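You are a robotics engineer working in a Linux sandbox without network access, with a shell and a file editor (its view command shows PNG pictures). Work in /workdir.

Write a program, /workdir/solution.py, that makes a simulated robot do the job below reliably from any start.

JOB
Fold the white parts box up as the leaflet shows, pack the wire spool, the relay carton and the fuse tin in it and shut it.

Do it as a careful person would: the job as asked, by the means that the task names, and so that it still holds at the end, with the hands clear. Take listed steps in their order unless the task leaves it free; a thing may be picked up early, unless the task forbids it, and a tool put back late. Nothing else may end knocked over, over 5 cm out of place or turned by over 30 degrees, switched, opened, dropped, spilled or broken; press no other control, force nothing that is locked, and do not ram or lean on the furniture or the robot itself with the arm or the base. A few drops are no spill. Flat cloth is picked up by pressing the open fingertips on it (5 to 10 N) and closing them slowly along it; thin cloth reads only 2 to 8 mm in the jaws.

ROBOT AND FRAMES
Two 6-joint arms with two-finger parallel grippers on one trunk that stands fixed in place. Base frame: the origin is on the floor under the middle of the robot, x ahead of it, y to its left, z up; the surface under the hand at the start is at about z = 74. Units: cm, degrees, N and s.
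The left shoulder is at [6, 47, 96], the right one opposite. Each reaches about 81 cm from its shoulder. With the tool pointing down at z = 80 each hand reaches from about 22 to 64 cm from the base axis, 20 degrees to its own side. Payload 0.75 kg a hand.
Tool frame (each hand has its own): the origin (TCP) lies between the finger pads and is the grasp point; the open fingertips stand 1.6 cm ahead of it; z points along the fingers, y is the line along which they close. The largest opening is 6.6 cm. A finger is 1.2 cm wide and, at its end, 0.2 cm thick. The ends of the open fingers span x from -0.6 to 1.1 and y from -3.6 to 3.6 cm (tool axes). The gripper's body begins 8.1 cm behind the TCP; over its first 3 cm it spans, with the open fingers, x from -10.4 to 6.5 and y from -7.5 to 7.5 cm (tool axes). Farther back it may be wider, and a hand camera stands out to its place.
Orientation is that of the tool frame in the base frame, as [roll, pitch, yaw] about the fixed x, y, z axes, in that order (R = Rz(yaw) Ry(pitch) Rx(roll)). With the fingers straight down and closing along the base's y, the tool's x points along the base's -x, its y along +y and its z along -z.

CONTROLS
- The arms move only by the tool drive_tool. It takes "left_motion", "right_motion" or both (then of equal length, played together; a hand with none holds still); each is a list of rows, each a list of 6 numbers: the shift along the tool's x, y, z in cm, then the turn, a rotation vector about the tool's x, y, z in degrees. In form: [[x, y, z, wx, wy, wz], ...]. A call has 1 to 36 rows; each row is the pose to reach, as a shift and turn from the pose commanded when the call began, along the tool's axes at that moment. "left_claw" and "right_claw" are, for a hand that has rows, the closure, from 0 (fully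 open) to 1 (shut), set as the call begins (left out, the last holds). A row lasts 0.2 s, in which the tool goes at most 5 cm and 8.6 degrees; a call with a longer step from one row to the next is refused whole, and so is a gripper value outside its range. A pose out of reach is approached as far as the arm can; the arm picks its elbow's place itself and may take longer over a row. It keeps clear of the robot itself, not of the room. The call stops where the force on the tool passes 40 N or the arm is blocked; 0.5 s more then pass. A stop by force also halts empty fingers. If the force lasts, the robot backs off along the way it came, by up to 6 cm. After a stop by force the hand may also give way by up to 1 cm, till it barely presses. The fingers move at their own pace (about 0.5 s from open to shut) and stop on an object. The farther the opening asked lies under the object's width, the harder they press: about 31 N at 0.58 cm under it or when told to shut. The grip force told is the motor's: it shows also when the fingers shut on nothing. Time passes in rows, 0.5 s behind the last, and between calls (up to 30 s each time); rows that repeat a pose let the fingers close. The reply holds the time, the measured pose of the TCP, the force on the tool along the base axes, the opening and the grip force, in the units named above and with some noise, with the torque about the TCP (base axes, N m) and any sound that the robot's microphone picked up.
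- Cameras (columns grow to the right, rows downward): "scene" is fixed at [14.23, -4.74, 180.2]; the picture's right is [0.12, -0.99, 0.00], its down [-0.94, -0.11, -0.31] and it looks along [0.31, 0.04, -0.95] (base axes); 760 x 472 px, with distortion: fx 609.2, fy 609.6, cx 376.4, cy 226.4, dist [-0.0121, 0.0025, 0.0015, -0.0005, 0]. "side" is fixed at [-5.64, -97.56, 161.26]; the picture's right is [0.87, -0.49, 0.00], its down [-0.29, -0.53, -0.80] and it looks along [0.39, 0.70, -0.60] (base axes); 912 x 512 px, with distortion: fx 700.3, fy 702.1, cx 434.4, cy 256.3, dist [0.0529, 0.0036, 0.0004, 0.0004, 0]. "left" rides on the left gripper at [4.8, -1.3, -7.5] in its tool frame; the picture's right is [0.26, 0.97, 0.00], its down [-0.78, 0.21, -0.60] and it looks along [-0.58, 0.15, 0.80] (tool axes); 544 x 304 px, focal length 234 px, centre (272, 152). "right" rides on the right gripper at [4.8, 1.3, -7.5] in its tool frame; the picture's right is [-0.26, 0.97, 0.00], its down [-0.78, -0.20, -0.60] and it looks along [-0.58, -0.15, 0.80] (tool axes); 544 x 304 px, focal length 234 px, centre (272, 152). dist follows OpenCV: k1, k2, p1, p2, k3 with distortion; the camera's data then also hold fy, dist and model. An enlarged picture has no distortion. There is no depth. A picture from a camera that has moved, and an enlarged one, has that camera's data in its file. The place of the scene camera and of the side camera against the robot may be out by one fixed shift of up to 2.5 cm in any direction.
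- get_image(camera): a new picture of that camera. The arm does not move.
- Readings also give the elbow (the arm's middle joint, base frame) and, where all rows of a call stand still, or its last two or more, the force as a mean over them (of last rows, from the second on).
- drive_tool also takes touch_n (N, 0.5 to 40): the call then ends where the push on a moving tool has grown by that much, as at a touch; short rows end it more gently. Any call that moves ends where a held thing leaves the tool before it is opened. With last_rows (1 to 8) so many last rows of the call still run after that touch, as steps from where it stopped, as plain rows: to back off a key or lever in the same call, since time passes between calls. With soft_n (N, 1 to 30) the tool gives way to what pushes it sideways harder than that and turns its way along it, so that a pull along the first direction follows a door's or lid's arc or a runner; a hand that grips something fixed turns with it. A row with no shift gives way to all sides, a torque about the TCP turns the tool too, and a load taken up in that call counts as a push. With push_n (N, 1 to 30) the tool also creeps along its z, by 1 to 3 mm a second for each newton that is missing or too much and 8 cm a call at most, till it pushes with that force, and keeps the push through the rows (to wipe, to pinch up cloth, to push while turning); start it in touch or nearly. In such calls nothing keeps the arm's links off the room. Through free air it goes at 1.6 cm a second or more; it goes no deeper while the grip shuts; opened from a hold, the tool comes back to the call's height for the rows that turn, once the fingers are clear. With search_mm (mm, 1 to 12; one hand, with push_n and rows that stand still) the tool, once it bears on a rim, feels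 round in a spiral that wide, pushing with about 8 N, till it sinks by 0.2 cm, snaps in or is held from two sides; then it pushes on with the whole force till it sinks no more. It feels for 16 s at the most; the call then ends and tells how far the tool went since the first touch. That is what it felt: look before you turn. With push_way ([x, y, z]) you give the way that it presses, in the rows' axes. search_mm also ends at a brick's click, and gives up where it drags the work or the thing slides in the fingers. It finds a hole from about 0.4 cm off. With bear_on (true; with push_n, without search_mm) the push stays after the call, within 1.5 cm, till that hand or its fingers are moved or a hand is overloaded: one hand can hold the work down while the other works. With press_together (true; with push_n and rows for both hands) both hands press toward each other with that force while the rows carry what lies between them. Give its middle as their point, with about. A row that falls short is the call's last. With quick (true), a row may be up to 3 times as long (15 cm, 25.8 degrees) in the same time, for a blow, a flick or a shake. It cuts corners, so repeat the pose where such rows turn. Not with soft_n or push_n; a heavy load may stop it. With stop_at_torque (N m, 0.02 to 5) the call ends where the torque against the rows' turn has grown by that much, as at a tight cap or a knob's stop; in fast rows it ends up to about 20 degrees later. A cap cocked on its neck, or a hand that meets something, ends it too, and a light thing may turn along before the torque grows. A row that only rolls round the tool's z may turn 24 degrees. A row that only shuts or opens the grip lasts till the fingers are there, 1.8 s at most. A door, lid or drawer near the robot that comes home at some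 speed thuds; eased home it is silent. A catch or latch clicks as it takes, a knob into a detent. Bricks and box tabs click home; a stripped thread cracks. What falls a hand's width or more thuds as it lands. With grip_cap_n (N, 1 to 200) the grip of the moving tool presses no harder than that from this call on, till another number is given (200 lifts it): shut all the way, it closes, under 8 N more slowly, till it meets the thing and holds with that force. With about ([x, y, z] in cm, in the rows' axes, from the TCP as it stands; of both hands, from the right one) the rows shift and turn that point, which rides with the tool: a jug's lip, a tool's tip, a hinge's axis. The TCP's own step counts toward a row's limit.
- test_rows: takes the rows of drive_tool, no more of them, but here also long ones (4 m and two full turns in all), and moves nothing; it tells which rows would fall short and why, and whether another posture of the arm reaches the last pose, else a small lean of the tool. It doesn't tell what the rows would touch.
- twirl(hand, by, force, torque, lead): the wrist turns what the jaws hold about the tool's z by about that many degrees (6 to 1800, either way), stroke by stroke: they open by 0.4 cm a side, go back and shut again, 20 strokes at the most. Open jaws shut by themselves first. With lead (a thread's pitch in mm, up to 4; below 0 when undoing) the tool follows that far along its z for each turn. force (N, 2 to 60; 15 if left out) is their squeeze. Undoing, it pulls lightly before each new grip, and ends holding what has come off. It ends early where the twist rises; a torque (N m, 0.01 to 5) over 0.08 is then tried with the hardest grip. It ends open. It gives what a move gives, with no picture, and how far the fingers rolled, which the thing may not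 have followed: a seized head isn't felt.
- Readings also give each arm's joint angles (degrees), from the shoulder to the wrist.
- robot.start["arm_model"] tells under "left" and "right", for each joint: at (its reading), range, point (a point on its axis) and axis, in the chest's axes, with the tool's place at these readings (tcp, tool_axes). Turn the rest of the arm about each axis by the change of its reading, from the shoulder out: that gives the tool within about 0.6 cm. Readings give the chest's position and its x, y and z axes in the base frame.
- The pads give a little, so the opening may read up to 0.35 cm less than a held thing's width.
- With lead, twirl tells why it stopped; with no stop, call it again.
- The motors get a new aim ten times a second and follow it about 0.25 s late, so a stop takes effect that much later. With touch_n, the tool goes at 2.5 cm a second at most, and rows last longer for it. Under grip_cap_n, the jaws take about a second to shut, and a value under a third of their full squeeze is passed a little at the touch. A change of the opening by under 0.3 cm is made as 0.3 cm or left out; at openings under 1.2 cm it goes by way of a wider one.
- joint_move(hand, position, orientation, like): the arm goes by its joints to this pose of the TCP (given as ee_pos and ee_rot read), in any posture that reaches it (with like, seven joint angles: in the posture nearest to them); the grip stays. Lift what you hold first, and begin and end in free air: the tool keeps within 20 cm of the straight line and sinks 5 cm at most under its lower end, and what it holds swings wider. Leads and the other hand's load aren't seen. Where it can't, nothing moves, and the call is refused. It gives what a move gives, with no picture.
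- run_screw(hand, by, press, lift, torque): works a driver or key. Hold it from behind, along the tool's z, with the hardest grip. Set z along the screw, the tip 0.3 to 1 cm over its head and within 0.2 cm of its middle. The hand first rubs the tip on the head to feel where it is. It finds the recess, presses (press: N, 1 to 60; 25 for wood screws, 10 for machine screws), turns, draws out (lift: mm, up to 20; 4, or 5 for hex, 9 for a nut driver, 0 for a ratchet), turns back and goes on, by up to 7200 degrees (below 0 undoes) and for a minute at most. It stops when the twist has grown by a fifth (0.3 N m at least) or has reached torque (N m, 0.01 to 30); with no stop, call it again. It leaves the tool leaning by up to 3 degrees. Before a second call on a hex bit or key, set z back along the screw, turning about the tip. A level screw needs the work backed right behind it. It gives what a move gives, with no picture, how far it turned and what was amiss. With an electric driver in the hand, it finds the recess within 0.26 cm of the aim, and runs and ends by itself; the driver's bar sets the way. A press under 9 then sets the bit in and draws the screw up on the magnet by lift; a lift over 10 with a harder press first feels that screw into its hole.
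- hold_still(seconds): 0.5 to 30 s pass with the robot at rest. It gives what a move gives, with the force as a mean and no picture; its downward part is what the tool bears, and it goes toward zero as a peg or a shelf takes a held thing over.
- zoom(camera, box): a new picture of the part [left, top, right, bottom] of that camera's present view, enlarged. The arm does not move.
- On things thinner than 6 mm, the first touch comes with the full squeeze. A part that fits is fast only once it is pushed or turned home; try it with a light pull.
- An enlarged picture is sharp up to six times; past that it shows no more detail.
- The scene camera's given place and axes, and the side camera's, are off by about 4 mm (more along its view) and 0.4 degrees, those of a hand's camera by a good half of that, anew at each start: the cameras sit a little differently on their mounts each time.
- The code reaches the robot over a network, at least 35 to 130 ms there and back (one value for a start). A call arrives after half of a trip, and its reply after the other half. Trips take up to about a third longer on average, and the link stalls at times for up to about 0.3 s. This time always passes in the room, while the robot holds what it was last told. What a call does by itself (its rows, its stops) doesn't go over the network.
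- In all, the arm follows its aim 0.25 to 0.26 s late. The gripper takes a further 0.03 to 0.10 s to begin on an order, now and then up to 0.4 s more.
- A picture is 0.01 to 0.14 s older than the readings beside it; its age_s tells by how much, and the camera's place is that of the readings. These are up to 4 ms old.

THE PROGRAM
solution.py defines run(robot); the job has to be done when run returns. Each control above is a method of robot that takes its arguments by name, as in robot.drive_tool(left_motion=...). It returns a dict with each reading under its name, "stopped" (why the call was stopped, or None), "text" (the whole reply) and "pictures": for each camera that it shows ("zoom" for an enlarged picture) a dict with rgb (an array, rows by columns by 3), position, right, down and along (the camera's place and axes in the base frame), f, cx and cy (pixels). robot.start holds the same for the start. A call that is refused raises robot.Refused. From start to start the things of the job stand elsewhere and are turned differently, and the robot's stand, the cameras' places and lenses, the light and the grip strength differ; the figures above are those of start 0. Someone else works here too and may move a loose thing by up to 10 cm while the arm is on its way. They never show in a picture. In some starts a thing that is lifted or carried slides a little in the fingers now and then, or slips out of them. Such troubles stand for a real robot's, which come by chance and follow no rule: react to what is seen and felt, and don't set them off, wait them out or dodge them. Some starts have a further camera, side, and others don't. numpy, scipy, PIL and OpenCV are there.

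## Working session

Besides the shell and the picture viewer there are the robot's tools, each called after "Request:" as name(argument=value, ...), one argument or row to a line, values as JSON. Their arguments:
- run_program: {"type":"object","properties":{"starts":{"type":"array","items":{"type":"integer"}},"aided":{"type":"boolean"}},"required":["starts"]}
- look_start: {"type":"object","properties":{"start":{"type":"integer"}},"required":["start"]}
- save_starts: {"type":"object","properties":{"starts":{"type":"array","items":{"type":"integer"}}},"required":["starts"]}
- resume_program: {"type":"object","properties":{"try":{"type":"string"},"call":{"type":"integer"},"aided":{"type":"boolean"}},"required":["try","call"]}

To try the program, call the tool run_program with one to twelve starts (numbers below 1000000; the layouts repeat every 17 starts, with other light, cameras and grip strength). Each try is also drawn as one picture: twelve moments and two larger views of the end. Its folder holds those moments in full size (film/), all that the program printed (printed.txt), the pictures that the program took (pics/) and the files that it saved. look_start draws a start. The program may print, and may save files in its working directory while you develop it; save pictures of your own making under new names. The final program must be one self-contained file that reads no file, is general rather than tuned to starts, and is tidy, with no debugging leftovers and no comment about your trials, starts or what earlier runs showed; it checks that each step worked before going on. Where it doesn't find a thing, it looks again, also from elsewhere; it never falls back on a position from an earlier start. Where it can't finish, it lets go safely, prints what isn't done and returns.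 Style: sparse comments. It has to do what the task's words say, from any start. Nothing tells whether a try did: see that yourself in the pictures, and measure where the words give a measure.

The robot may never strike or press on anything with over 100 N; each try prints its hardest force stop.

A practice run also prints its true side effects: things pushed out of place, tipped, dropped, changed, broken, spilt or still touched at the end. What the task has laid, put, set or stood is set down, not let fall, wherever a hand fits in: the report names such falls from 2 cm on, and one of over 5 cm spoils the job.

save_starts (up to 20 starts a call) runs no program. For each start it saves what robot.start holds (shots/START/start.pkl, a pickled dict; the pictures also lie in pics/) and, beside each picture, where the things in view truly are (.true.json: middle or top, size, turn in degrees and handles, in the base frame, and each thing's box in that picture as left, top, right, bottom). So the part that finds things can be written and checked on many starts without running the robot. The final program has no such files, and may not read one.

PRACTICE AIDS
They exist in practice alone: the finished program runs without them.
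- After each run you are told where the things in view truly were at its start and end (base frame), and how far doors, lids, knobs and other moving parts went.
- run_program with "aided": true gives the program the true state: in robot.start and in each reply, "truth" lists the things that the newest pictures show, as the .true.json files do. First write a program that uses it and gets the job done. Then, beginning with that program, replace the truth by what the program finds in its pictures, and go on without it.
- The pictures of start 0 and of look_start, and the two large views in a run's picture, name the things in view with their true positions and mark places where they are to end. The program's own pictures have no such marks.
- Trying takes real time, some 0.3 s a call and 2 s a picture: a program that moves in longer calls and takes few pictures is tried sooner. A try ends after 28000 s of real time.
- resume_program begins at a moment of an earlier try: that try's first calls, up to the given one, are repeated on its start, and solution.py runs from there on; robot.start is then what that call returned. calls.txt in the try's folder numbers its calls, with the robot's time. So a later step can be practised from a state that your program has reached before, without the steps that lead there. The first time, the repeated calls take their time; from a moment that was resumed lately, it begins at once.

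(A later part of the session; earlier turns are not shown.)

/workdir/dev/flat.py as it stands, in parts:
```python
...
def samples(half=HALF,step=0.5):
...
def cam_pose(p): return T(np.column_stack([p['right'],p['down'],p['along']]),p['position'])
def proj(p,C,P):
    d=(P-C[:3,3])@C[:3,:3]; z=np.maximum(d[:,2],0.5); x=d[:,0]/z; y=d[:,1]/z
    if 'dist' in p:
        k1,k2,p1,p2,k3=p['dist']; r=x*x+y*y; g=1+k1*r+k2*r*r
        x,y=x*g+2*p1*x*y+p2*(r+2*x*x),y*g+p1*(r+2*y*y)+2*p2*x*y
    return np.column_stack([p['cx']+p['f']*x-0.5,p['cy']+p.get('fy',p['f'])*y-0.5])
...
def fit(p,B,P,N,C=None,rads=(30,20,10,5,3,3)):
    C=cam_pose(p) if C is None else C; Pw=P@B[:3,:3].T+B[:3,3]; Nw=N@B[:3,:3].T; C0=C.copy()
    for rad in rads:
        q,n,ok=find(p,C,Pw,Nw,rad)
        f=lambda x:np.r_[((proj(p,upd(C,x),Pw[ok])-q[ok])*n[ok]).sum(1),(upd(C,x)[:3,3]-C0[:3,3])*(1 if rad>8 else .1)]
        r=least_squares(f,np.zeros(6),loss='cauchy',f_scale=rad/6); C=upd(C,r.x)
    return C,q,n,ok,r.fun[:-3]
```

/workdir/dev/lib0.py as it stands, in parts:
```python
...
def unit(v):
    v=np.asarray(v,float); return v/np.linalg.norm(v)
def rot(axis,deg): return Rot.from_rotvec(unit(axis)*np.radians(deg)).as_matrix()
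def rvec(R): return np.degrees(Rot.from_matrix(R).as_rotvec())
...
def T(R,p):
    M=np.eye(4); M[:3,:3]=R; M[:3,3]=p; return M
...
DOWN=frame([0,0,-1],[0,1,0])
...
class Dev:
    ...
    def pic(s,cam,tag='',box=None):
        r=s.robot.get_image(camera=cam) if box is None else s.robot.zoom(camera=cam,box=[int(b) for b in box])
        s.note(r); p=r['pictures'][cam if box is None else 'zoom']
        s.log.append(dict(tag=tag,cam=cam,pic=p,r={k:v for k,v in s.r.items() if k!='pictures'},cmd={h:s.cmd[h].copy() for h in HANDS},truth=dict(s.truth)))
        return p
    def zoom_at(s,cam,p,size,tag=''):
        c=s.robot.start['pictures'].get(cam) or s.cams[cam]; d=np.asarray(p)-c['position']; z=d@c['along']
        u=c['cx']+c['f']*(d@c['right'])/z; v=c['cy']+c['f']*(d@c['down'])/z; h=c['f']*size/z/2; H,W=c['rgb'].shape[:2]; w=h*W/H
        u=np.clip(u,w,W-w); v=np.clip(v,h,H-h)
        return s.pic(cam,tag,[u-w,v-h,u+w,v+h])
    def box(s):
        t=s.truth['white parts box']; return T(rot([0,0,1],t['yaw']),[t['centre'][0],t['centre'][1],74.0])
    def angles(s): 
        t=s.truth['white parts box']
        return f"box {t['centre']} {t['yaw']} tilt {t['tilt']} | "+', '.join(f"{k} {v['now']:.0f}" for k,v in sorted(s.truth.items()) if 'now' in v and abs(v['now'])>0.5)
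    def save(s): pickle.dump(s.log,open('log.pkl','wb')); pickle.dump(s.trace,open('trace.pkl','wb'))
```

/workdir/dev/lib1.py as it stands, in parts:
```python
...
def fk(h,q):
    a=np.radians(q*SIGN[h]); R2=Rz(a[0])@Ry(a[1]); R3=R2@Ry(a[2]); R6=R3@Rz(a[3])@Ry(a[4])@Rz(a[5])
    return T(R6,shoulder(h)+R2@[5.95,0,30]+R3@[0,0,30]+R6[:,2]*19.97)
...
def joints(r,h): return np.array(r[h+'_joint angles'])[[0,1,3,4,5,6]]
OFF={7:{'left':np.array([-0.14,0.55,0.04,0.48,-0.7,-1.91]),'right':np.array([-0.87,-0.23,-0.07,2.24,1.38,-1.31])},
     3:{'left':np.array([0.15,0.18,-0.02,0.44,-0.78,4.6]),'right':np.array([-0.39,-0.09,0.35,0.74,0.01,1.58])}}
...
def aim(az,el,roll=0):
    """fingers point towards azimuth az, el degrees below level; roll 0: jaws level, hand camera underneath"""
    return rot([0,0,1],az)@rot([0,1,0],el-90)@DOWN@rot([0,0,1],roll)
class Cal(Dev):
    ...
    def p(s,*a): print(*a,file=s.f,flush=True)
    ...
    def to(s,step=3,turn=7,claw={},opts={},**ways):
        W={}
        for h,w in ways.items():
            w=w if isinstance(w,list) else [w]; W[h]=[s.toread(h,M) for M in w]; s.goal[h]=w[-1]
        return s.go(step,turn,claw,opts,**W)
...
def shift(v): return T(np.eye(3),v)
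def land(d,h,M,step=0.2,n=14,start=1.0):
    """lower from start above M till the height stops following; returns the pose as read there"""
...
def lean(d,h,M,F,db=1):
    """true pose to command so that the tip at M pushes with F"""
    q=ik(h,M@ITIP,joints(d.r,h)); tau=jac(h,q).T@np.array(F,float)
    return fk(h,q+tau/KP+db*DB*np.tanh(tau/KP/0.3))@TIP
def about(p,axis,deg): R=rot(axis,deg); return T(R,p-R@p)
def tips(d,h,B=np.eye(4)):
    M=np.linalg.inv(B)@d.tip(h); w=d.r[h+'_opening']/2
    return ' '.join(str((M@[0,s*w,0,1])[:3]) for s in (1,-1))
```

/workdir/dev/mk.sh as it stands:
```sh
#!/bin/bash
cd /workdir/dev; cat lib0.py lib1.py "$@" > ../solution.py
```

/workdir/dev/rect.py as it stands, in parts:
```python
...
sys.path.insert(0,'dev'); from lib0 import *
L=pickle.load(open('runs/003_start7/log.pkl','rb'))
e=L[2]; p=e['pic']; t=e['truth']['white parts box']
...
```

Request:
run_program(
  starts=[7],
  aided=true,
)

```text
start 7: the program ran to its end; ended at 34 s after 37 calls; force stops 0; side effects: parcel is still touched; picture: runs/011_start7/film.png
truly, at the start (base frame, cm): white parts box middle [46.0, -1.4, 74.1], turned 172.0 degrees; wire spool middle [38.2, 43.4, 74.9], turned 162.0 degrees; white parts box inside top [45.9, -1.6, 74.3], turned 172.0 degrees; relay carton middle [58.8, -34.5, 74.9], turned 71.0 degrees; fuse tin middle [65.6, -20.0, 74.8], turned 46.0 degrees; white parts box right front ear middle [36.2, 10.3, 74.1], turned to -0.0 degrees (shut 90.0, open 0.0); white parts box right lid wing middle [32.9, -20.2, 74.1], turned to 0.0 degrees (shut 90.0, open 0.0); white parts box lid middle [43.1, -21.4, 74.1], turned to 0.0 degrees (shut 90.0, open 0.0); white parts box right side middle [34.8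, 0.2, 74.1], turned to -0.0 degrees (shut 90.0, open 0.0); white parts box lid flap middle [41.8, -30.6, 74.1], turned to 0.0 degrees (shut 90.0, open 0.0); white parts box wall top middle [47.9, 11.7, 74.1], turned to -0.0 degrees (shut 90.0, open 0.0); white parts box front wall middle [47.4, 8.8, 74.1], turned to -0.0 degrees (shut 90.0, open 0.0); white parts box right back ear middle [33.3, -10.0, 74.1], turned to 0.0 degrees (shut 90.0, open 0.0); white parts box inner wall middle [48.3, 14.7, 74.1], turned to -0.0 degrees (shut 90.0, open 0.0); white parts box back wall middle [44.5, -11.7, 74.1], turned to -0.0 degrees (shut 90.0, open 0.0); white parts box left lid wing middle [53.2, -23.1, 74.1], turned to 0.0 degrees (shut 90.0, open 0.0)
truly, at the end (base frame, cm): white parts box middle [45.4, -1.4, 74.1], turned 173.0 degrees; wire spool middle [38.2, 43.4, 74.9], turned 162.0 degrees; white parts box inside top [45.3, -1.6, 74.3], turned 173.0 degrees; relay carton middle [58.8, -34.5, 74.9], turned 71.0 degrees; fuse tin middle [65.6, -20.0, 74.8], turned 46.0 degrees; white parts box right side middle [34.1, 0.0, 74.2], turned to 0.6 degrees (shut 90.0, open 0.0); white parts box right back ear middle [32.9, -10.2, 74.2], turned to 0.2 degrees (shut 90.0, open 0.0); white parts box back wall middle [44.1, -11.7, 74.2], turned to 0.2 degrees (shut 90.0, open 0.0); white parts box right front ear middle [35.4, 10.1, 74.2], turned to 0.6 degrees (shut 90.0, open 0.0); white parts box front wall middle [46.6, 8.8, 74.2], turned to 0.8 degrees (shut 90.0, open 0.0); white parts box right lid wing middle [32.7, -20.5, 74.2], turned to 0.1 degrees (shut 90.0, open 0.0); white parts box lid middle [42.9, -21.4, 74.2], turned to -0.2 degrees (shut 90.0,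 open 0.0); white parts box wall top middle [47.0, 11.8, 74.2], turned to -0.1 degrees (shut 90.0, open 0.0); white parts box left side middle [56.6, -2.8, 74.2], turned to 0.1 degrees (shut 90.0, open 0.0); white parts box left back ear middle [55.3, -13.0, 74.2], turned to 0.4 degrees (shut 90.0, open 0.0); white parts box inner wall middle [47.4, 14.7, 74.3], turned to -0.1 degrees (shut 90.0, open 0.0)
truly, parts that move: white parts box right front ear turns from 90 (shut) to 0 (open) degrees: -0 at the start, -0 to 0.6 on the way, 0.6 at the end; white parts box right lid wing turns from 90 (shut) to 0 (open) degrees: 0 at the start, 0 to 0.1 on the way, 0.1 at the end; white parts box lid turns from 90 (shut) to 0 (open) degrees: 0 at the start, -0.2 to 0 on the way, -0.2 at the end; white parts box right side turns from 90 (shut) to 0 (open) degrees: -0 at the start, -0 to 8.9 on the way, 0.6 at the end; white parts box lid flap turns from 90 (shut) to 0 (open) degrees: 0 at the start, 0 to 0 on the way, 0 at the end; white parts box wall top turns from 90 (shut) to 0 (open) degrees: -0 at the start, -0.1 to -0 on the way, -0.1 at the end; white parts box front wall turns from 90 (shut) to 0 (open) degrees: -0 at the start, -0 to 0.8 on the way, 0.8 at the end; white parts box right back ear turns from 90 (shut) to 0 (open) degrees: 0 at the start, 0 to 0.2 on the way, 0.2 at the end
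```

```bash
cd /workdir; cat runs/011*/out.txt; python3 dev/mont.py 11 5 360 0.8 right zoom
```

```text
[14.43  2.98  0.45] [7.84 2.99 0.73] r goal [11.49  3.07 -0.2 ] is [11.13  2.99  0.59] dr 0.5 F [1.9 5.  8.2] op 6.59 0.1 box [46.0, -1.4, 74.1] 172.0 tilt 0 | 
[14.45  3.01  0.45] [7.86 2.99 0.73] r goal [11.88  4.92 -1.75] is [11.15  3.    0.59] dr 4.2 F [-0.4 -5.8 12.7] op 6.59 0.0 box [46.0, -1.4, 74.1] 172.0 tilt 0 | 
[14.36  3.17  0.44] [8.24 3.04 0.69] r goal [11.88  4.92 -1.75] is [11.3   3.1   0.57] dr 3.6 F [ 0.7 -2.2 14.5] op 6.12 6.6 box [45.8, -1.4, 74.1] 172.0 tilt 0 | 
[14.37  3.21  0.58] [8.25 3.05 0.69] r goal [11.82  4.91 -1.64] is [11.31  3.13  0.64] dr 3.7 F [ 1.9 -2.7 14.4] op 6.12 6.6 box [45.8, -1.4, 74.1] 172.0 tilt 0 | right side 2
[14.37  3.21  0.77] [8.25 3.05 0.7 ] r goal [11.75  4.91 -1.53] is [11.31  3.13  0.74] dr 3.9 F [ 0.4 -1.7 14.1] op 6.12 6.2 box [45.8, -1.4, 74.1] 172.0 tilt 0 | right side 4
[14.36  3.19  0.98] [8.29 3.01 0.7 ] r goal [11.67  4.91 -1.43] is [11.32  3.1   0.84] dr 3.7 F [ 1.3 -1.7 14.2] op 6.08 6.0 box [45.8, -1.4, 74.1] 172.0 tilt 0 | right side 6
[14.3   3.23  1.25] [8.24 3.04 0.69] r goal [11.53  4.92 -1.29] is [11.27  3.13  0.97] dr 3.5 F [ 1.2 -0.7 14.4] op 6.08 5.7 box [45.8, -1.4, 74.1] 172.0 tilt 0 | right side 9
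[13.82  3.27  1.5 ] [8.26 3.06 0.71] r goal [11.37  4.93 -1.17] is [11.04  3.17  1.11] dr 3.6 F [ 1.8 -1.9 14.5] op 5.62 0.0 box [45.7, -1.4, 74.1] 172.0 tilt 0 | 
[11.81  3.55  1.36] [8.71 3.45 0.72] r goal [11.1   4.93 -1.03] is [10.26  3.5   1.04] dr 3.2 F [-1.7 -4.4 11.5] op 3.16 0.1 box [45.2, -1.7, 74.1] 172.0 tilt 0 | 
[10.47  3.78  1.09] [9.16 3.75 0.74] r goal [10.81  4.95 -0.93] is [9.82 3.77 0.91] dr 2.9 F [-2.3 -0.2 12.6] op 1.36 0.0 box [44.6, -1.9, 74.1] 172.0 tilt 0 | 
[9.75 4.08 0.7 ] [9.75 4.08 0.7 ] r goal [10.19  5.12 -0.81] is [9.75 4.08 0.7 ] dr 2.1 F [-0.1 -0.3  9.5] op 0.0 11.8 box [44.0, -2.0, 74.1] 173.0 tilt 0 | 
[9.73 4.09 0.72] [9.73 4.09 0.72] r goal [ 9.64  5.27 -0.82] is [9.73 4.09 0.72] dr 2.0 F [ 1.6 -0.8  9.3] op 0.0 11.5 box [44.0, -2.1, 74.1] 173.0 tilt 0 | 
[13.6   3.44  4.33] [8.52 3.28 0.71] r goal [ 9.64  5.27 -0.82] is [11.06  3.36  2.52] dr 3.2 F [ 9.3  5.6 28.5] op 6.24 0.0 box [45.4, -1.4, 74.1] 173.0 tilt 0 | front wall 1, right front ear 1, right side 1
```

View /workdir/v/m.png

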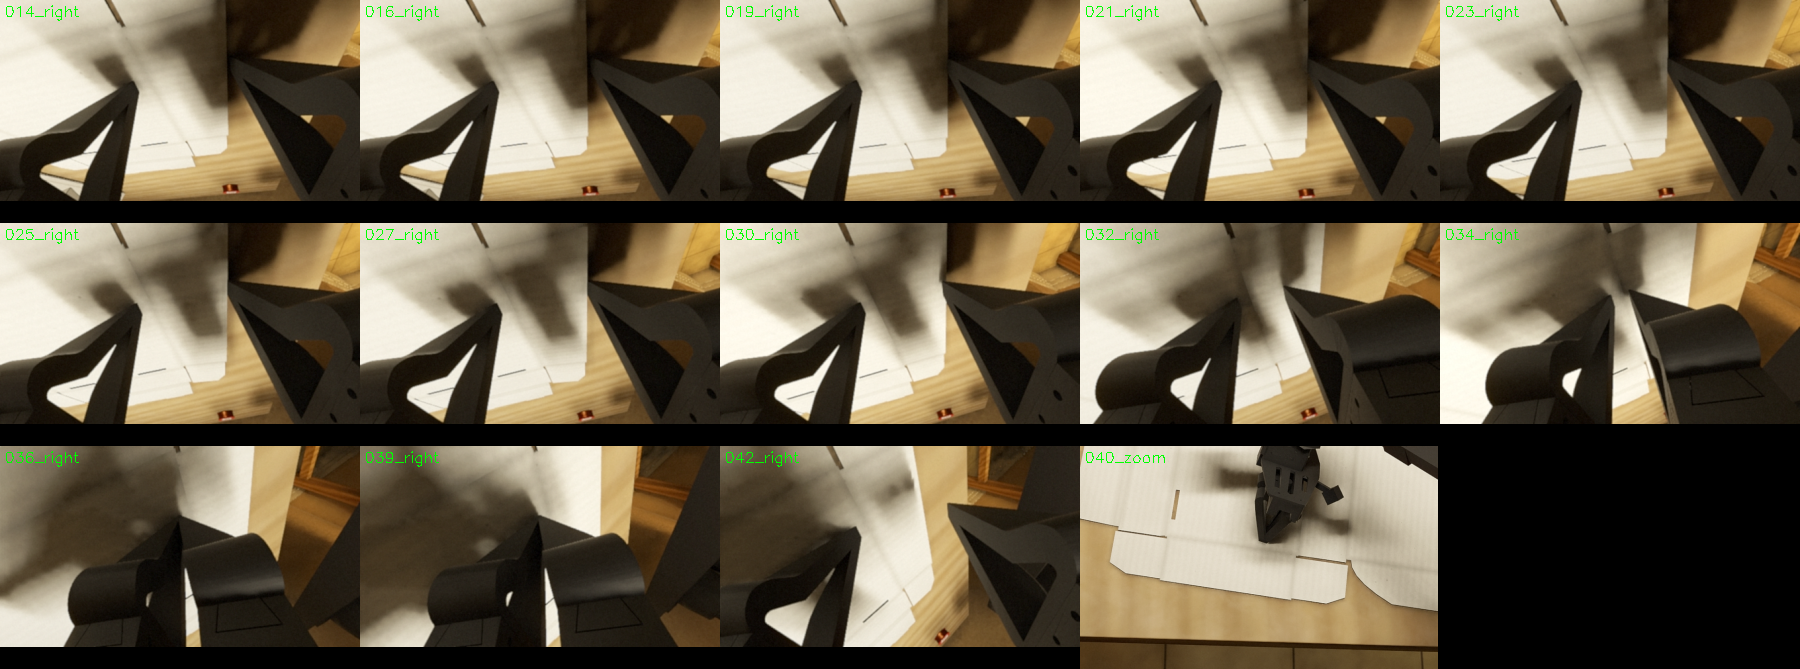

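```bash
cd /workdir/dev; cat > e9.py <<'EOF'
def run(robot):
    d=Cal(robot,OFF[7]); B=d.box(); BR=B[:3,:3]; h='right'
    def bp(x,y,z): return (B@[x,y,z,1])[:3]
    def sh(): d.p(tips(d,h,B),(BR.T@d.r[h+'_ft_force']).round(0),d.r[h+'_opening'],d.r[h+'_gripper_force'],d.angles())
    RR=rot(BR[:,1],2.0)@aim(82,85)
    d.to(left=T(DOWN,[33,30,100]),right=T(RR,bp(11.1,3,8)),claw={'left':1,'right':0})
    M=land(d,h,T(RR,bp(11.1,3,0.5))); d.pic(h); sh()
    A=bp(8.0,3,0.3); G=T(RR,M[:3,3]); G[:3,3]=M[:3,3]
    d.to(right=lean(d,h,G,[0,0,-18])); d.pic(h); sh()
    d.to(right=[d.goal[h]]*8,claw={h:1},opts=dict(grip_cap_n=12)); d.pic(h); sh()
    for a in (4,8,12,16,20,25,30,40):
        d.to(right=lean(d,h,about(A,-BR[:,1],a)@G,[0,0,-18]),turn=4); d.pic(h); sh()
        if d.r[h+'_opening']<5: break
    d.zoom_at('scene',bp(12,3,2),25)
    d.to(right=shift([0,0,5])@d.goal[h],claw={h:0}); d.pic(h); sh()
    d.save()
EOF
./mk.sh e9.py
```

```text
(no output)
```

Request:
run_program(
  starts=[7],
  aided=true,
)

```text
start 7: the program ran to its end; ended at 33 s after 35 calls; force stops 0; side effects: parcel is still touched; picture: runs/012_start7/film.png
truly, at the start (base frame, cm): white parts box middle [46.0, -1.4, 74.1], turned 172.0 degrees; wire spool middle [38.2, 43.4, 74.9], turned 162.0 degrees; white parts box inside top [45.9, -1.6, 74.3], turned 172.0 degrees; relay carton middle [58.8, -34.5, 74.9], turned 71.0 degrees; fuse tin middle [65.6, -20.0, 74.8], turned 46.0 degrees; white parts box right front ear middle [36.2, 10.3, 74.1], turned to -0.0 degrees (shut 90.0, open 0.0); white parts box right lid wing middle [32.9, -20.2, 74.1], turned to 0.0 degrees (shut 90.0, open 0.0); white parts box lid middle [43.1, -21.4, 74.1], turned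 to 0.0 degrees (shut 90.0, open 0.0); white parts box right side middle [34.8, 0.2, 74.1], turned to -0.0 degrees (shut 90.0, open 0.0); white parts box lid flap middle [41.8, -30.6, 74.1], turned to 0.0 degrees (shut 90.0, open 0.0); white parts box wall top middle [47.9, 11.7, 74.1], turned to -0.0 degrees (shut 90.0, open 0.0); white parts box front wall middle [47.4, 8.8, 74.1], turned to -0.0 degrees (shut 90.0, open 0.0); white parts box right back ear middle [33.3, -10.0, 74.1], turned to 0.0 degrees (shut 90.0, open 0.0); white parts box inner wall middle [48.3, 14.7, 74.1], turned to -0.0 degrees (shut 90.0, open 0.0); white parts box back wall middle [44.5, -11.7, 74.1], turned to -0.0 degrees (shut 90.0, open 0.0); white parts box left lid wing middle [53.2, -23.1, 74.1], turned to 0.0 degrees (shut 90.0, open 0.0)
truly, at the end (base frame, cm): white parts box middle [46.5, -3.1, 74.1], turned 174.0 degrees; wire spool middle [38.2, 43.4, 74.9], turned 162.0 degrees; white parts box inside top [46.4, -3.3, 74.3], turned 174.0 degrees; relay carton middle [58.8, -34.5, 74.9], turned 71.0 degrees; fuse tin middle [65.6, -20.0, 74.8], turned 46.0 degrees; white parts box right side middle [35.3, -1.9, 74.8], turned to 13.4 degrees (shut 90.0, open 0.0); white parts box right back ear middle [34.2, -12.1, 74.8], turned to 0.1 degrees (shut 90.0, open 0.0); white parts box back wall middle [45.3, -13.4, 74.1], turned to 0.0 degrees (shut 90.0, open 0.0); white parts box right front ear middle [36.5, 8.3, 74.8], turned to -0.0 degrees (shut 90.0, open 0.0); white parts box front wall middle [47.6, 7.1, 74.2], turned to 0.1 degrees (shut 90.0, open 0.0); white parts box right lid wing middle [34.0, -22.3, 74.2], turned to 0.0 degrees (shut 90.0, open 0.0); white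 parts box lid middle [44.2, -23.1, 74.1], turned to -0.0 degrees (shut 90.0, open 0.0); white parts box wall top middle [48.0, 10.1, 74.2], turned to -0.0 degrees (shut 90.0, open 0.0); white parts box left side middle [57.7, -4.4, 74.2], turned to 0.0 degrees (shut 90.0, open 0.0); white parts box left back ear middle [56.6, -14.6, 74.2], turned to 0.1 degrees (shut 90.0, open 0.0); white parts box inner wall middle [48.3, 13.0, 74.2], turned to -0.0 degrees (shut 90.0, open 0.0)
truly, parts that move: white parts box right front ear turns from 90 (shut) to 0 (open) degrees: -0 at the start, -0 to -0 on the way, -0 at the end; white parts box right lid wing turns from 90 (shut) to 0 (open) degrees: 0 at the start, 0 to 0 on the way, 0 at the end; white parts box lid turns from 90 (shut) to 0 (open) degrees: 0 at the start, -0.1 to 0 on the way, -0 at the end; white parts box right side turns from 90 (shut) to 0 (open) degrees: -0 at the start, -0 to 30.3 on the way, 13.4 at the end; white parts box lid flap turns from 90 (shut) to 0 (open) degrees: 0 at the start, 0 to 0 on the way, 0 at the end; white parts box wall top turns from 90 (shut) to 0 (open) degrees: -0 at the start, -0 to -0 on the way, -0 at the end; white parts box front wall turns from 90 (shut) to 0 (open) degrees: -0 at the start, -0 to 0.2 on the way, 0.1 at the end; white parts box right back ear turns from 90 (shut) to 0 (open) degrees: 0 at the start, 0 to 0.1 on the way, 0.1 at the end
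```

```bash
cd /workdir; cat runs/012*/out.txt
```

```text
[14.44  3.14  0.29] [7.85 3.18 0.57] [2. 5. 6.] 6.59 0.0 box [46.0, -1.4, 74.1] 172.0 tilt 0 | 
[14.45  3.16  0.29] [7.86 3.17 0.55] [-1. -4. 17.] 6.59 0.0 box [46.0, -1.4, 74.1] 172.0 tilt 0 | 
[14.28  3.24  0.29] [7.97 3.21 0.54] [ 0. -1. 19.] 6.32 10.1 box [45.9, -1.4, 74.1] 172.0 tilt 0 | 
[14.27  3.34  0.63] [7.99 3.24 0.56] [ 2. -1. 18.] 6.28 9.8 box [45.9, -1.4, 74.1] 172.0 tilt 0 | right side 4
[14.23  3.39  1.03] [7.97 3.23 0.57] [ 3.  0. 20.] 6.28 9.7 box [45.9, -1.4, 74.1] 172.0 tilt 0 | right side 8
[14.15  3.39  1.39] [7.97 3.22 0.56] [ 3.  0. 21.] 6.24 9.7 box [45.9, -1.4, 74.1] 172.0 tilt 0 | right side 12
[14.05  3.44  1.78] [7.97 3.22 0.57] [ 4.  1. 22.] 6.2 9.7 box [45.9, -1.4, 74.1] 172.0 tilt 0 | right side 16
[13.95  3.45  2.11] [7.99 3.22 0.57] [ 5.  1. 23.] 6.16 9.7 box [45.9, -1.4, 74.1] 172.0 tilt 0 | right side 20
[13.73  3.44  2.55] [7.95 3.21 0.56] [ 6.  3. 25.] 6.12 9.4 box [45.9, -1.4, 74.1] 172.0 tilt 0 | right side 25
[13.5   3.45  2.95] [7.95 3.21 0.57] [ 8.  5. 27.] 6.04 9.9 box [45.9, -1.4, 74.1] 172.0 tilt 0 | right side 30
[12.45  3.33  3.43] [7.93 3.18 0.6 ] [ 7.  4. 29.] 5.34 0.0 box [45.9, -1.4, 74.1] 172.0 tilt 0 | right side 13
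[12.1   5.32  4.27] [6.57 5.49 0.69] [-3. -5.  1.] 6.59 0.0 box [46.5, -3.1, 74.1] 174.0 tilt 0 | right side 13
```

```bash
cd /workdir; cat > dev/t.py <<'EOF'
import sys; sys.path.insert(0,'dev')
from flat import *; from mont import *
exec(open('dev/lib1.py').read())
L=pickle.load(open('runs/003_start7/log.pkl','rb'))
P,N,I=samples(); B=T(rot([0,0,1],172),[46,-1.4,74.3])
p=L[2]['pic']; C0=cam_pose(p); C=C0.copy(); 
for it in range(3): C,q,n,ok,res=fit(p,B,P,N,C,rads=(30,20,10,5,3))
print(C[:3,3]-C0[:3,3],rvec(C[:3,:3]@C0[:3,:3].T),ok.sum(),res.std())
ims=[]
for tag,plane in (('g2','y'),('g1','x')):
    e=[e for e in L if e['tag']==tag and e['cam']=='scene'][0]; p=e['pic']; h='right'
    q=joints(e['r'],h); M=fk(h,q+OFF[7][h])
    print(tag,'view dir in tool',M[:3,:3].T@unit(M[:3,3]-C[:3,3]))
    s=30; zs,ws=np.meshgrid(np.arange(3*s,-24*s,-1)/s,np.arange(-12*s,9*s)/s)
    Q=np.stack([ws,0*ws,zs] if plane=='y' else [0*ws,ws,zs],-1).reshape(-1,3)@M[:3,:3].T+M[:3,3]
    uv=proj(p,C,Q).reshape(*zs.shape,2).astype('f4'); im=gam(cv2.remap(p['rgb'][...,::-1],uv[...,0],uv[...,1],cv2.INTER_CUBIC),0.6)
    for z in range(2,-24,-2): cv2.line(im,((3-z)*s,0),((3-z)*s,im.shape[0]),(0,160,0),1); cv2.putText(im,str(z),((3-z)*s,12),0,.45,(0,0,255),1)
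    for w in range(-10,9,2): cv2.line(im,(0,(w+12)*s),(im.shape[1],(w+12)*s),(0,160,0),1); cv2.putText(im,str(w),(0,(w+12)*s),0,.45,(0,0,255),1)
    ims.append(im)
cv2.imwrite('v/m.png',np.hstack(ims))
EOF
python3 dev/t.py
```

```text
[-0.4  -1.68 -0.01] [-0.04 -0.02  0.48] 282 0.3610551484118327
g2 view dir in tool [-0.4  -0.92  0.02]
g1 view dir in tool [ 0.9  -0.4   0.15]
```

View /workdir/v/m.png

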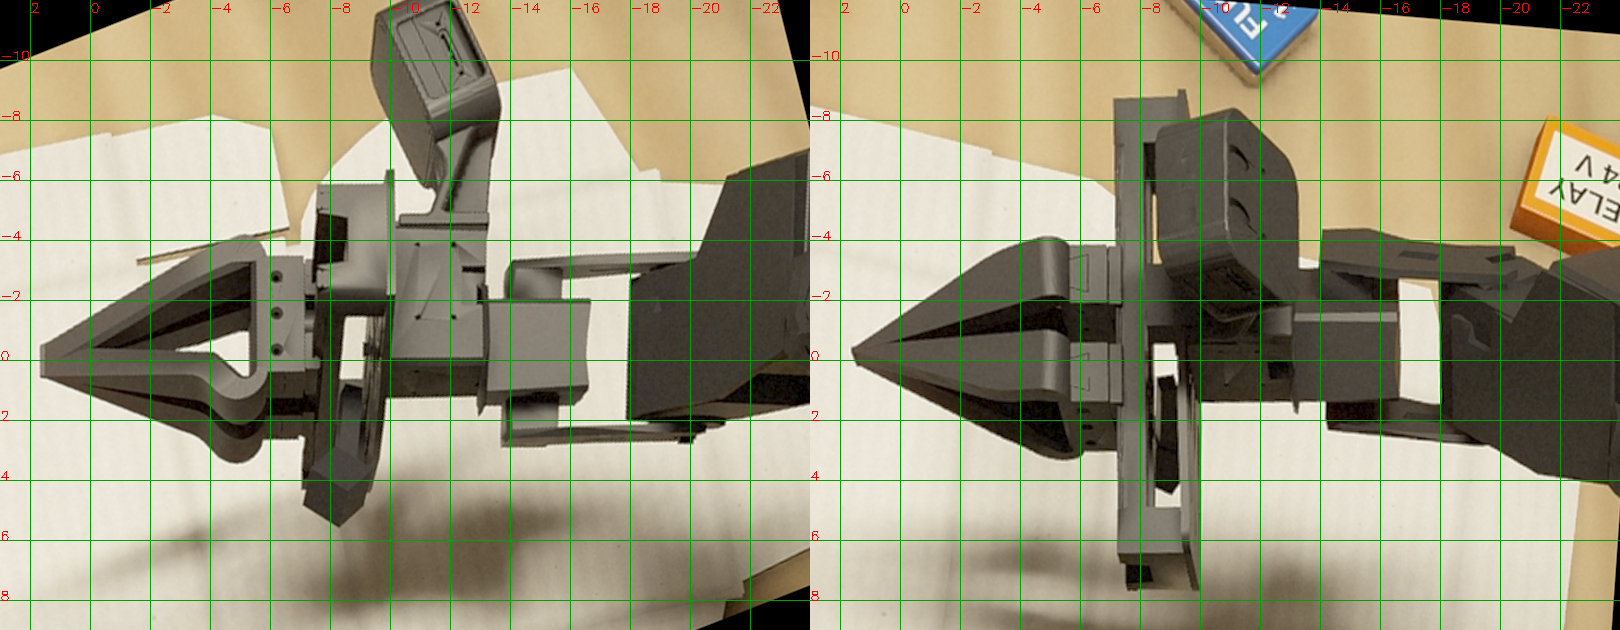

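```bash
cd /workdir; ls; ls dev runs; cat dev/lib0.py; cat dev/lib1.py
```

```text
dev
pics
runs
shots
solution.py
start0
v
dev:
cal4.pkl
e1.py
e2.py
e3.py
e4.py
e5.py
e6.py
e7.py
e8.py
e9.py
flat.py
geo.py
kin.py
lib0.py
lib1.py
mk.sh
mont.py
rect.py
t.py

runs:
002_start7
003_start7
004_start3
004_start7
005_start7
006_start7
007_start7
008_start7
009_start7
010_start7
011_start7
012_start7
import numpy as np, json, pickle, cv2
from scipy.spatial.transform import Rotation as Rot
np.set_printoptions(precision=2, suppress=True, linewidth=200)
HANDS=('left','right')
def unit(v):
    v=np.asarray(v,float); return v/np.linalg.norm(v)
def rot(axis,deg): return Rot.from_rotvec(unit(axis)*np.radians(deg)).as_matrix()
def rvec(R): return np.degrees(Rot.from_matrix(R).as_rotvec())
def frame(z,y):
    z=unit(z); y=np.asarray(y,float); y=unit(y-z*(y@z)); return np.column_stack([np.cross(y,z),y,z])
def T(R,p):
    M=np.eye(4); M[:3,:3]=R; M[:3,3]=p; return M
def read_pose(r,h): return T(Rot.from_euler('xyz',r[h+'_ee_rot'],degrees=True).as_matrix(),r[h+'_ee_pos'])
def blend(A,B,s):
    return T(A[:3,:3]@Rot.from_rotvec(Rot.from_matrix(A[:3,:3].T@B[:3,:3]).as_rotvec()*s).as_matrix(),A[:3,3]*(1-s)+B[:3,3]*s)
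DOWN=frame([0,0,-1],[0,1,0])
def remarks(r):
    return [l for l in r['text'].split('\n') if l.strip() and not l.startswith(('left_','right_','chest ','time_s','left joints','right joints','stops so far'))]
class Dev:
    def p(s,*a): print(*a)
    def __init__(s,robot):
        s.robot=robot; s.r=robot.start; s.cmd={h:read_pose(s.r,h) for h in HANDS}; s.log=[]; s.trace=[]; s.truth={}; s.note(s.r)
    def note(s,r):
        if 'left_ee_pos' in r: s.r=r
        for t in r.get('truth') or []: s.truth[t['name'].replace('white parts box ','')]=t
    def pose(s,h): return read_pose(s.r,h)
    def dense(s,h,way,step,turn):
        out=[]; A=s.cmd[h]
        for B in way:
            n=max(1,int(np.ceil(max(np.linalg.norm(B[:3,3]-A[:3,3])/step,np.linalg.norm(rvec(A[:3,:3].T@B[:3,:3]))/turn))))
            out+=[blend(A,B,(i+1)/n) for i in range(n)]; A=B
        return out
    def go(s,step=3,turn=7,claw={},opts={},**ways):
        P={h:s.dense(h,w if isinstance(w,list) else [w],step,turn) for h,w in ways.items()}
        n=max(len(p) for p in P.values())
        for h in P: P[h]+=[P[h][-1]]*(n-len(P[h]))
        for k in range(0,n,36):
            a=dict(opts)
            for h in P:
                I=np.linalg.inv(s.cmd[h]); a[h+'_motion']=[[float(x) for x in list((I@B)[:3,3])+list(rvec((I@B)[:3,:3]))] for B in P[h][k:k+36]]
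                if h in claw: a[h+'_claw']=claw[h]
            r=s.robot.drive_tool(**a); s.note(r)
            extra=remarks(r)
            if extra: s.p('  !!',r['time_s'],extra)
            for h in P: s.cmd[h]=s.pose(h) if r['stopped'] else P[h][k:k+36][-1]
            s.trace.append(({h:s.cmd[h].copy() for h in HANDS},{k:v for k,v in r.items() if k not in ('pictures','truth')}))
            if r['stopped']:
                s.p('STOP',r['stopped']); break
        return r
    def err(s,h):
        M=s.pose(h); C=s.cmd[h]
        return f"{h} pos {M[:3,3]} dpos {M[:3,3]-C[:3,3]} drot {rvec(M[:3,:3]@C[:3,:3].T)} F {s.r[h+'_ft_force']} op {s.r[h+'_opening']}"
    def pic(s,cam,tag='',box=None):
        r=s.robot.get_image(camera=cam) if box is None else s.robot.zoom(camera=cam,box=[int(b) for b in box])
        s.note(r); p=r['pictures'][cam if box is None else 'zoom']
        s.log.append(dict(tag=tag,cam=cam,pic=p,r={k:v for k,v in s.r.items() if k!='pictures'},cmd={h:s.cmd[h].copy() for h in HANDS},truth=dict(s.truth)))
        return p
    def zoom_at(s,cam,p,size,tag=''):
        c=s.robot.start['pictures'].get(cam) or s.cams[cam]; d=np.asarray(p)-c['position']; z=d@c['along']
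        u=c['cx']+c['f']*(d@c['right'])/z; v=c['cy']+c['f']*(d@c['down'])/z; h=c['f']*size/z/2; H,W=c['rgb'].shape[:2]; w=h*W/H
        u=np.clip(u,w,W-w); v=np.clip(v,h,H-h)
        return s.pic(cam,tag,[u-w,v-h,u+w,v+h])
    def box(s):
        t=s.truth['white parts box']; return T(rot([0,0,1],t['yaw']),[t['centre'][0],t['centre'][1],74.0])
    def angles(s): 
        t=s.truth['white parts box']
        return f"box {t['centre']} {t['yaw']} tilt {t['tilt']} | "+', '.join(f"{k} {v['now']:.0f}" for k,v in sorted(s.truth.items()) if 'now' in v and abs(v['now'])>0.5)
    def save(s): pickle.dump(s.log,open('log.pkl','wb')); pickle.dump(s.trace,open('trace.pkl','wb'))
SIGN={'left':np.array([-1,1,1,-1,1,-1]),'right':np.ones(6)}
LO=np.array([-175,-104,2,-175,-105,-175.]); HI=np.array([175,70,178,175,126,175.])
def Rz(a): c,s=np.cos(a),np.sin(a); return np.array([[c,-s,0],[s,c,0],[0,0,1]])
def Ry(a): c,s=np.cos(a),np.sin(a); return np.array([[c,0,s],[0,1,0],[-s,0,c]])
def shoulder(h): return np.array([6,47. if h=='left' else -47.,96])
def fk(h,q):
    a=np.radians(q*SIGN[h]); R2=Rz(a[0])@Ry(a[1]); R3=R2@Ry(a[2]); R6=R3@Rz(a[3])@Ry(a[4])@Rz(a[5])
    return T(R6,shoulder(h)+R2@[5.95,0,30]+R3@[0,0,30]+R6[:,2]*19.97)
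def ik(h,M,near=None):
    w=M[:3,3]-M[:3,2]*19.97-shoulder(h); a0=np.arctan2(w[1],w[0]); D=np.linalg.norm(w); U=np.hypot(5.95,30); b=np.arctan2(5.95,30)
    c=(D*D-U*U-900)/(60*U)
    if c>1: return None
    e=np.arccos(c); a1=np.arctan2(np.hypot(w[0],w[1]),w[2])-np.arctan2(30*np.sin(e),U+30*c)-b; a2=e+b
    W=(Rz(a0)@Ry(a1+a2)).T@M[:3,:3]; best=None
    for s in (1,-1):
        q=np.degrees([a0,a1,a2,np.arctan2(s*W[1,2],s*W[0,2]),s*np.arccos(np.clip(W[2,2],-1,1)),np.arctan2(s*W[2,1],-s*W[2,0])])*SIGN[h]
        if near is None: return q
        q[[3,5]]+=360*np.round((near-q)[[3,5]]/360)
        if best is None or np.abs(q-near).sum()<np.abs(best-near).sum(): best=q
    return best
def joints(r,h): return np.array(r[h+'_joint angles'])[[0,1,3,4,5,6]]
OFF={7:{'left':np.array([-0.14,0.55,0.04,0.48,-0.7,-1.91]),'right':np.array([-0.87,-0.23,-0.07,2.24,1.38,-1.31])},
     3:{'left':np.array([0.15,0.18,-0.02,0.44,-0.78,4.6]),'right':np.array([-0.39,-0.09,0.35,0.74,0.01,1.58])}}
TIP=T(np.eye(3),[0,0,1.6]); ITIP=np.linalg.inv(TIP)
def aim(az,el,roll=0):
    """fingers point towards azimuth az, el degrees below level; roll 0: jaws level, hand camera underneath"""
    return rot([0,0,1],az)@rot([0,1,0],el-90)@DOWN@rot([0,0,1],roll)
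class Cal(Dev):
    def __init__(s,robot,off):
        super().__init__(robot); s.off=off; s.goal={h:s.tip(h) for h in HANDS}; s.f=open('out.txt','w')
    def p(s,*a): print(*a,file=s.f,flush=True)
    def tip(s,h):
        M=s.pose(h); q=joints(s.r,h); return fk(h,q+s.off[h])@np.linalg.inv(fk(h,q))@M@TIP
    def toread(s,h,M):
        q=ik(h,M@ITIP,joints(s.r,h)); assert q is not None,('reach',h,M)
        q=q-s.off[h]; assert (q>LO).all() and (q<HI).all() and q[2]>16,('limit',h,q)
        return fk(h,q)
    def to(s,step=3,turn=7,claw={},opts={},**ways):
        W={}
        for h,w in ways.items():
            w=w if isinstance(w,list) else [w]; W[h]=[s.toread(h,M) for M in w]; s.goal[h]=w[-1]
        return s.go(step,turn,claw,opts,**W)
    def show(s,h,B=np.eye(4)):
        I=np.linalg.inv(B); M=I@s.tip(h); G=I@s.goal[h]
        return f"{h[0]} goal {G[:3,3]} is {M[:3,3]} dr {np.linalg.norm(rvec(M[:3,:3]@G[:3,:3].T)):.1f} F {(I[:3,:3]@s.r[h+'_ft_force']).round(1)} op {s.r[h+'_opening']}"
def shift(v): return T(np.eye(3),v)
def land(d,h,M,step=0.2,n=14,start=1.0):
    """lower from start above M till the height stops following; returns the pose as read there"""
    d.to(**{h:shift([0,0,start])@M},step=1.5)
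    for i in range(2): d.to(**{h:shift([*(d.goal[h]-shift([0,0,0])@d.tip(h))[:2,3]*0+(M-d.tip(h))[:2,3],-0.15])@d.goal[h]})
    z=d.tip(h)[2,3]; still=0
    for i in range(n):
        d.to(**{h:shift([0,0,-step])@d.goal[h]}); z1=d.tip(h)[2,3]
        still=still+1 if z-z1<0.04 else 0; z=z1
        if still>=2: break
    return d.tip(h)
KP=np.array([1.5,4.8,4.2,0.25,0.7,0.2]); DB=np.array([0.3,0.5,0.45,0.5,0.3,0.3])
def jac(h,q,tip=(0,0,1.6)):
    p=lambda q:(fk(h,q)@[*tip,1])[:3]
    return np.column_stack([(p(q+e*0.01)-p(q))/np.radians(0.01)/100 for e in np.eye(6)])
def lean(d,h,M,F,db=1):
    """true pose to command so that the tip at M pushes with F"""
    q=ik(h,M@ITIP,joints(d.r,h)); tau=jac(h,q).T@np.array(F,float)
    return fk(h,q+tau/KP+db*DB*np.tanh(tau/KP/0.3))@TIP
def about(p,axis,deg): R=rot(axis,deg); return T(R,p-R@p)
def tips(d,h,B=np.eye(4)):
    M=np.linalg.inv(B)@d.tip(h); w=d.r[h+'_opening']/2
    return ' '.join(str((M@[0,s*w,0,1])[:3]) for s in (1,-1))
```

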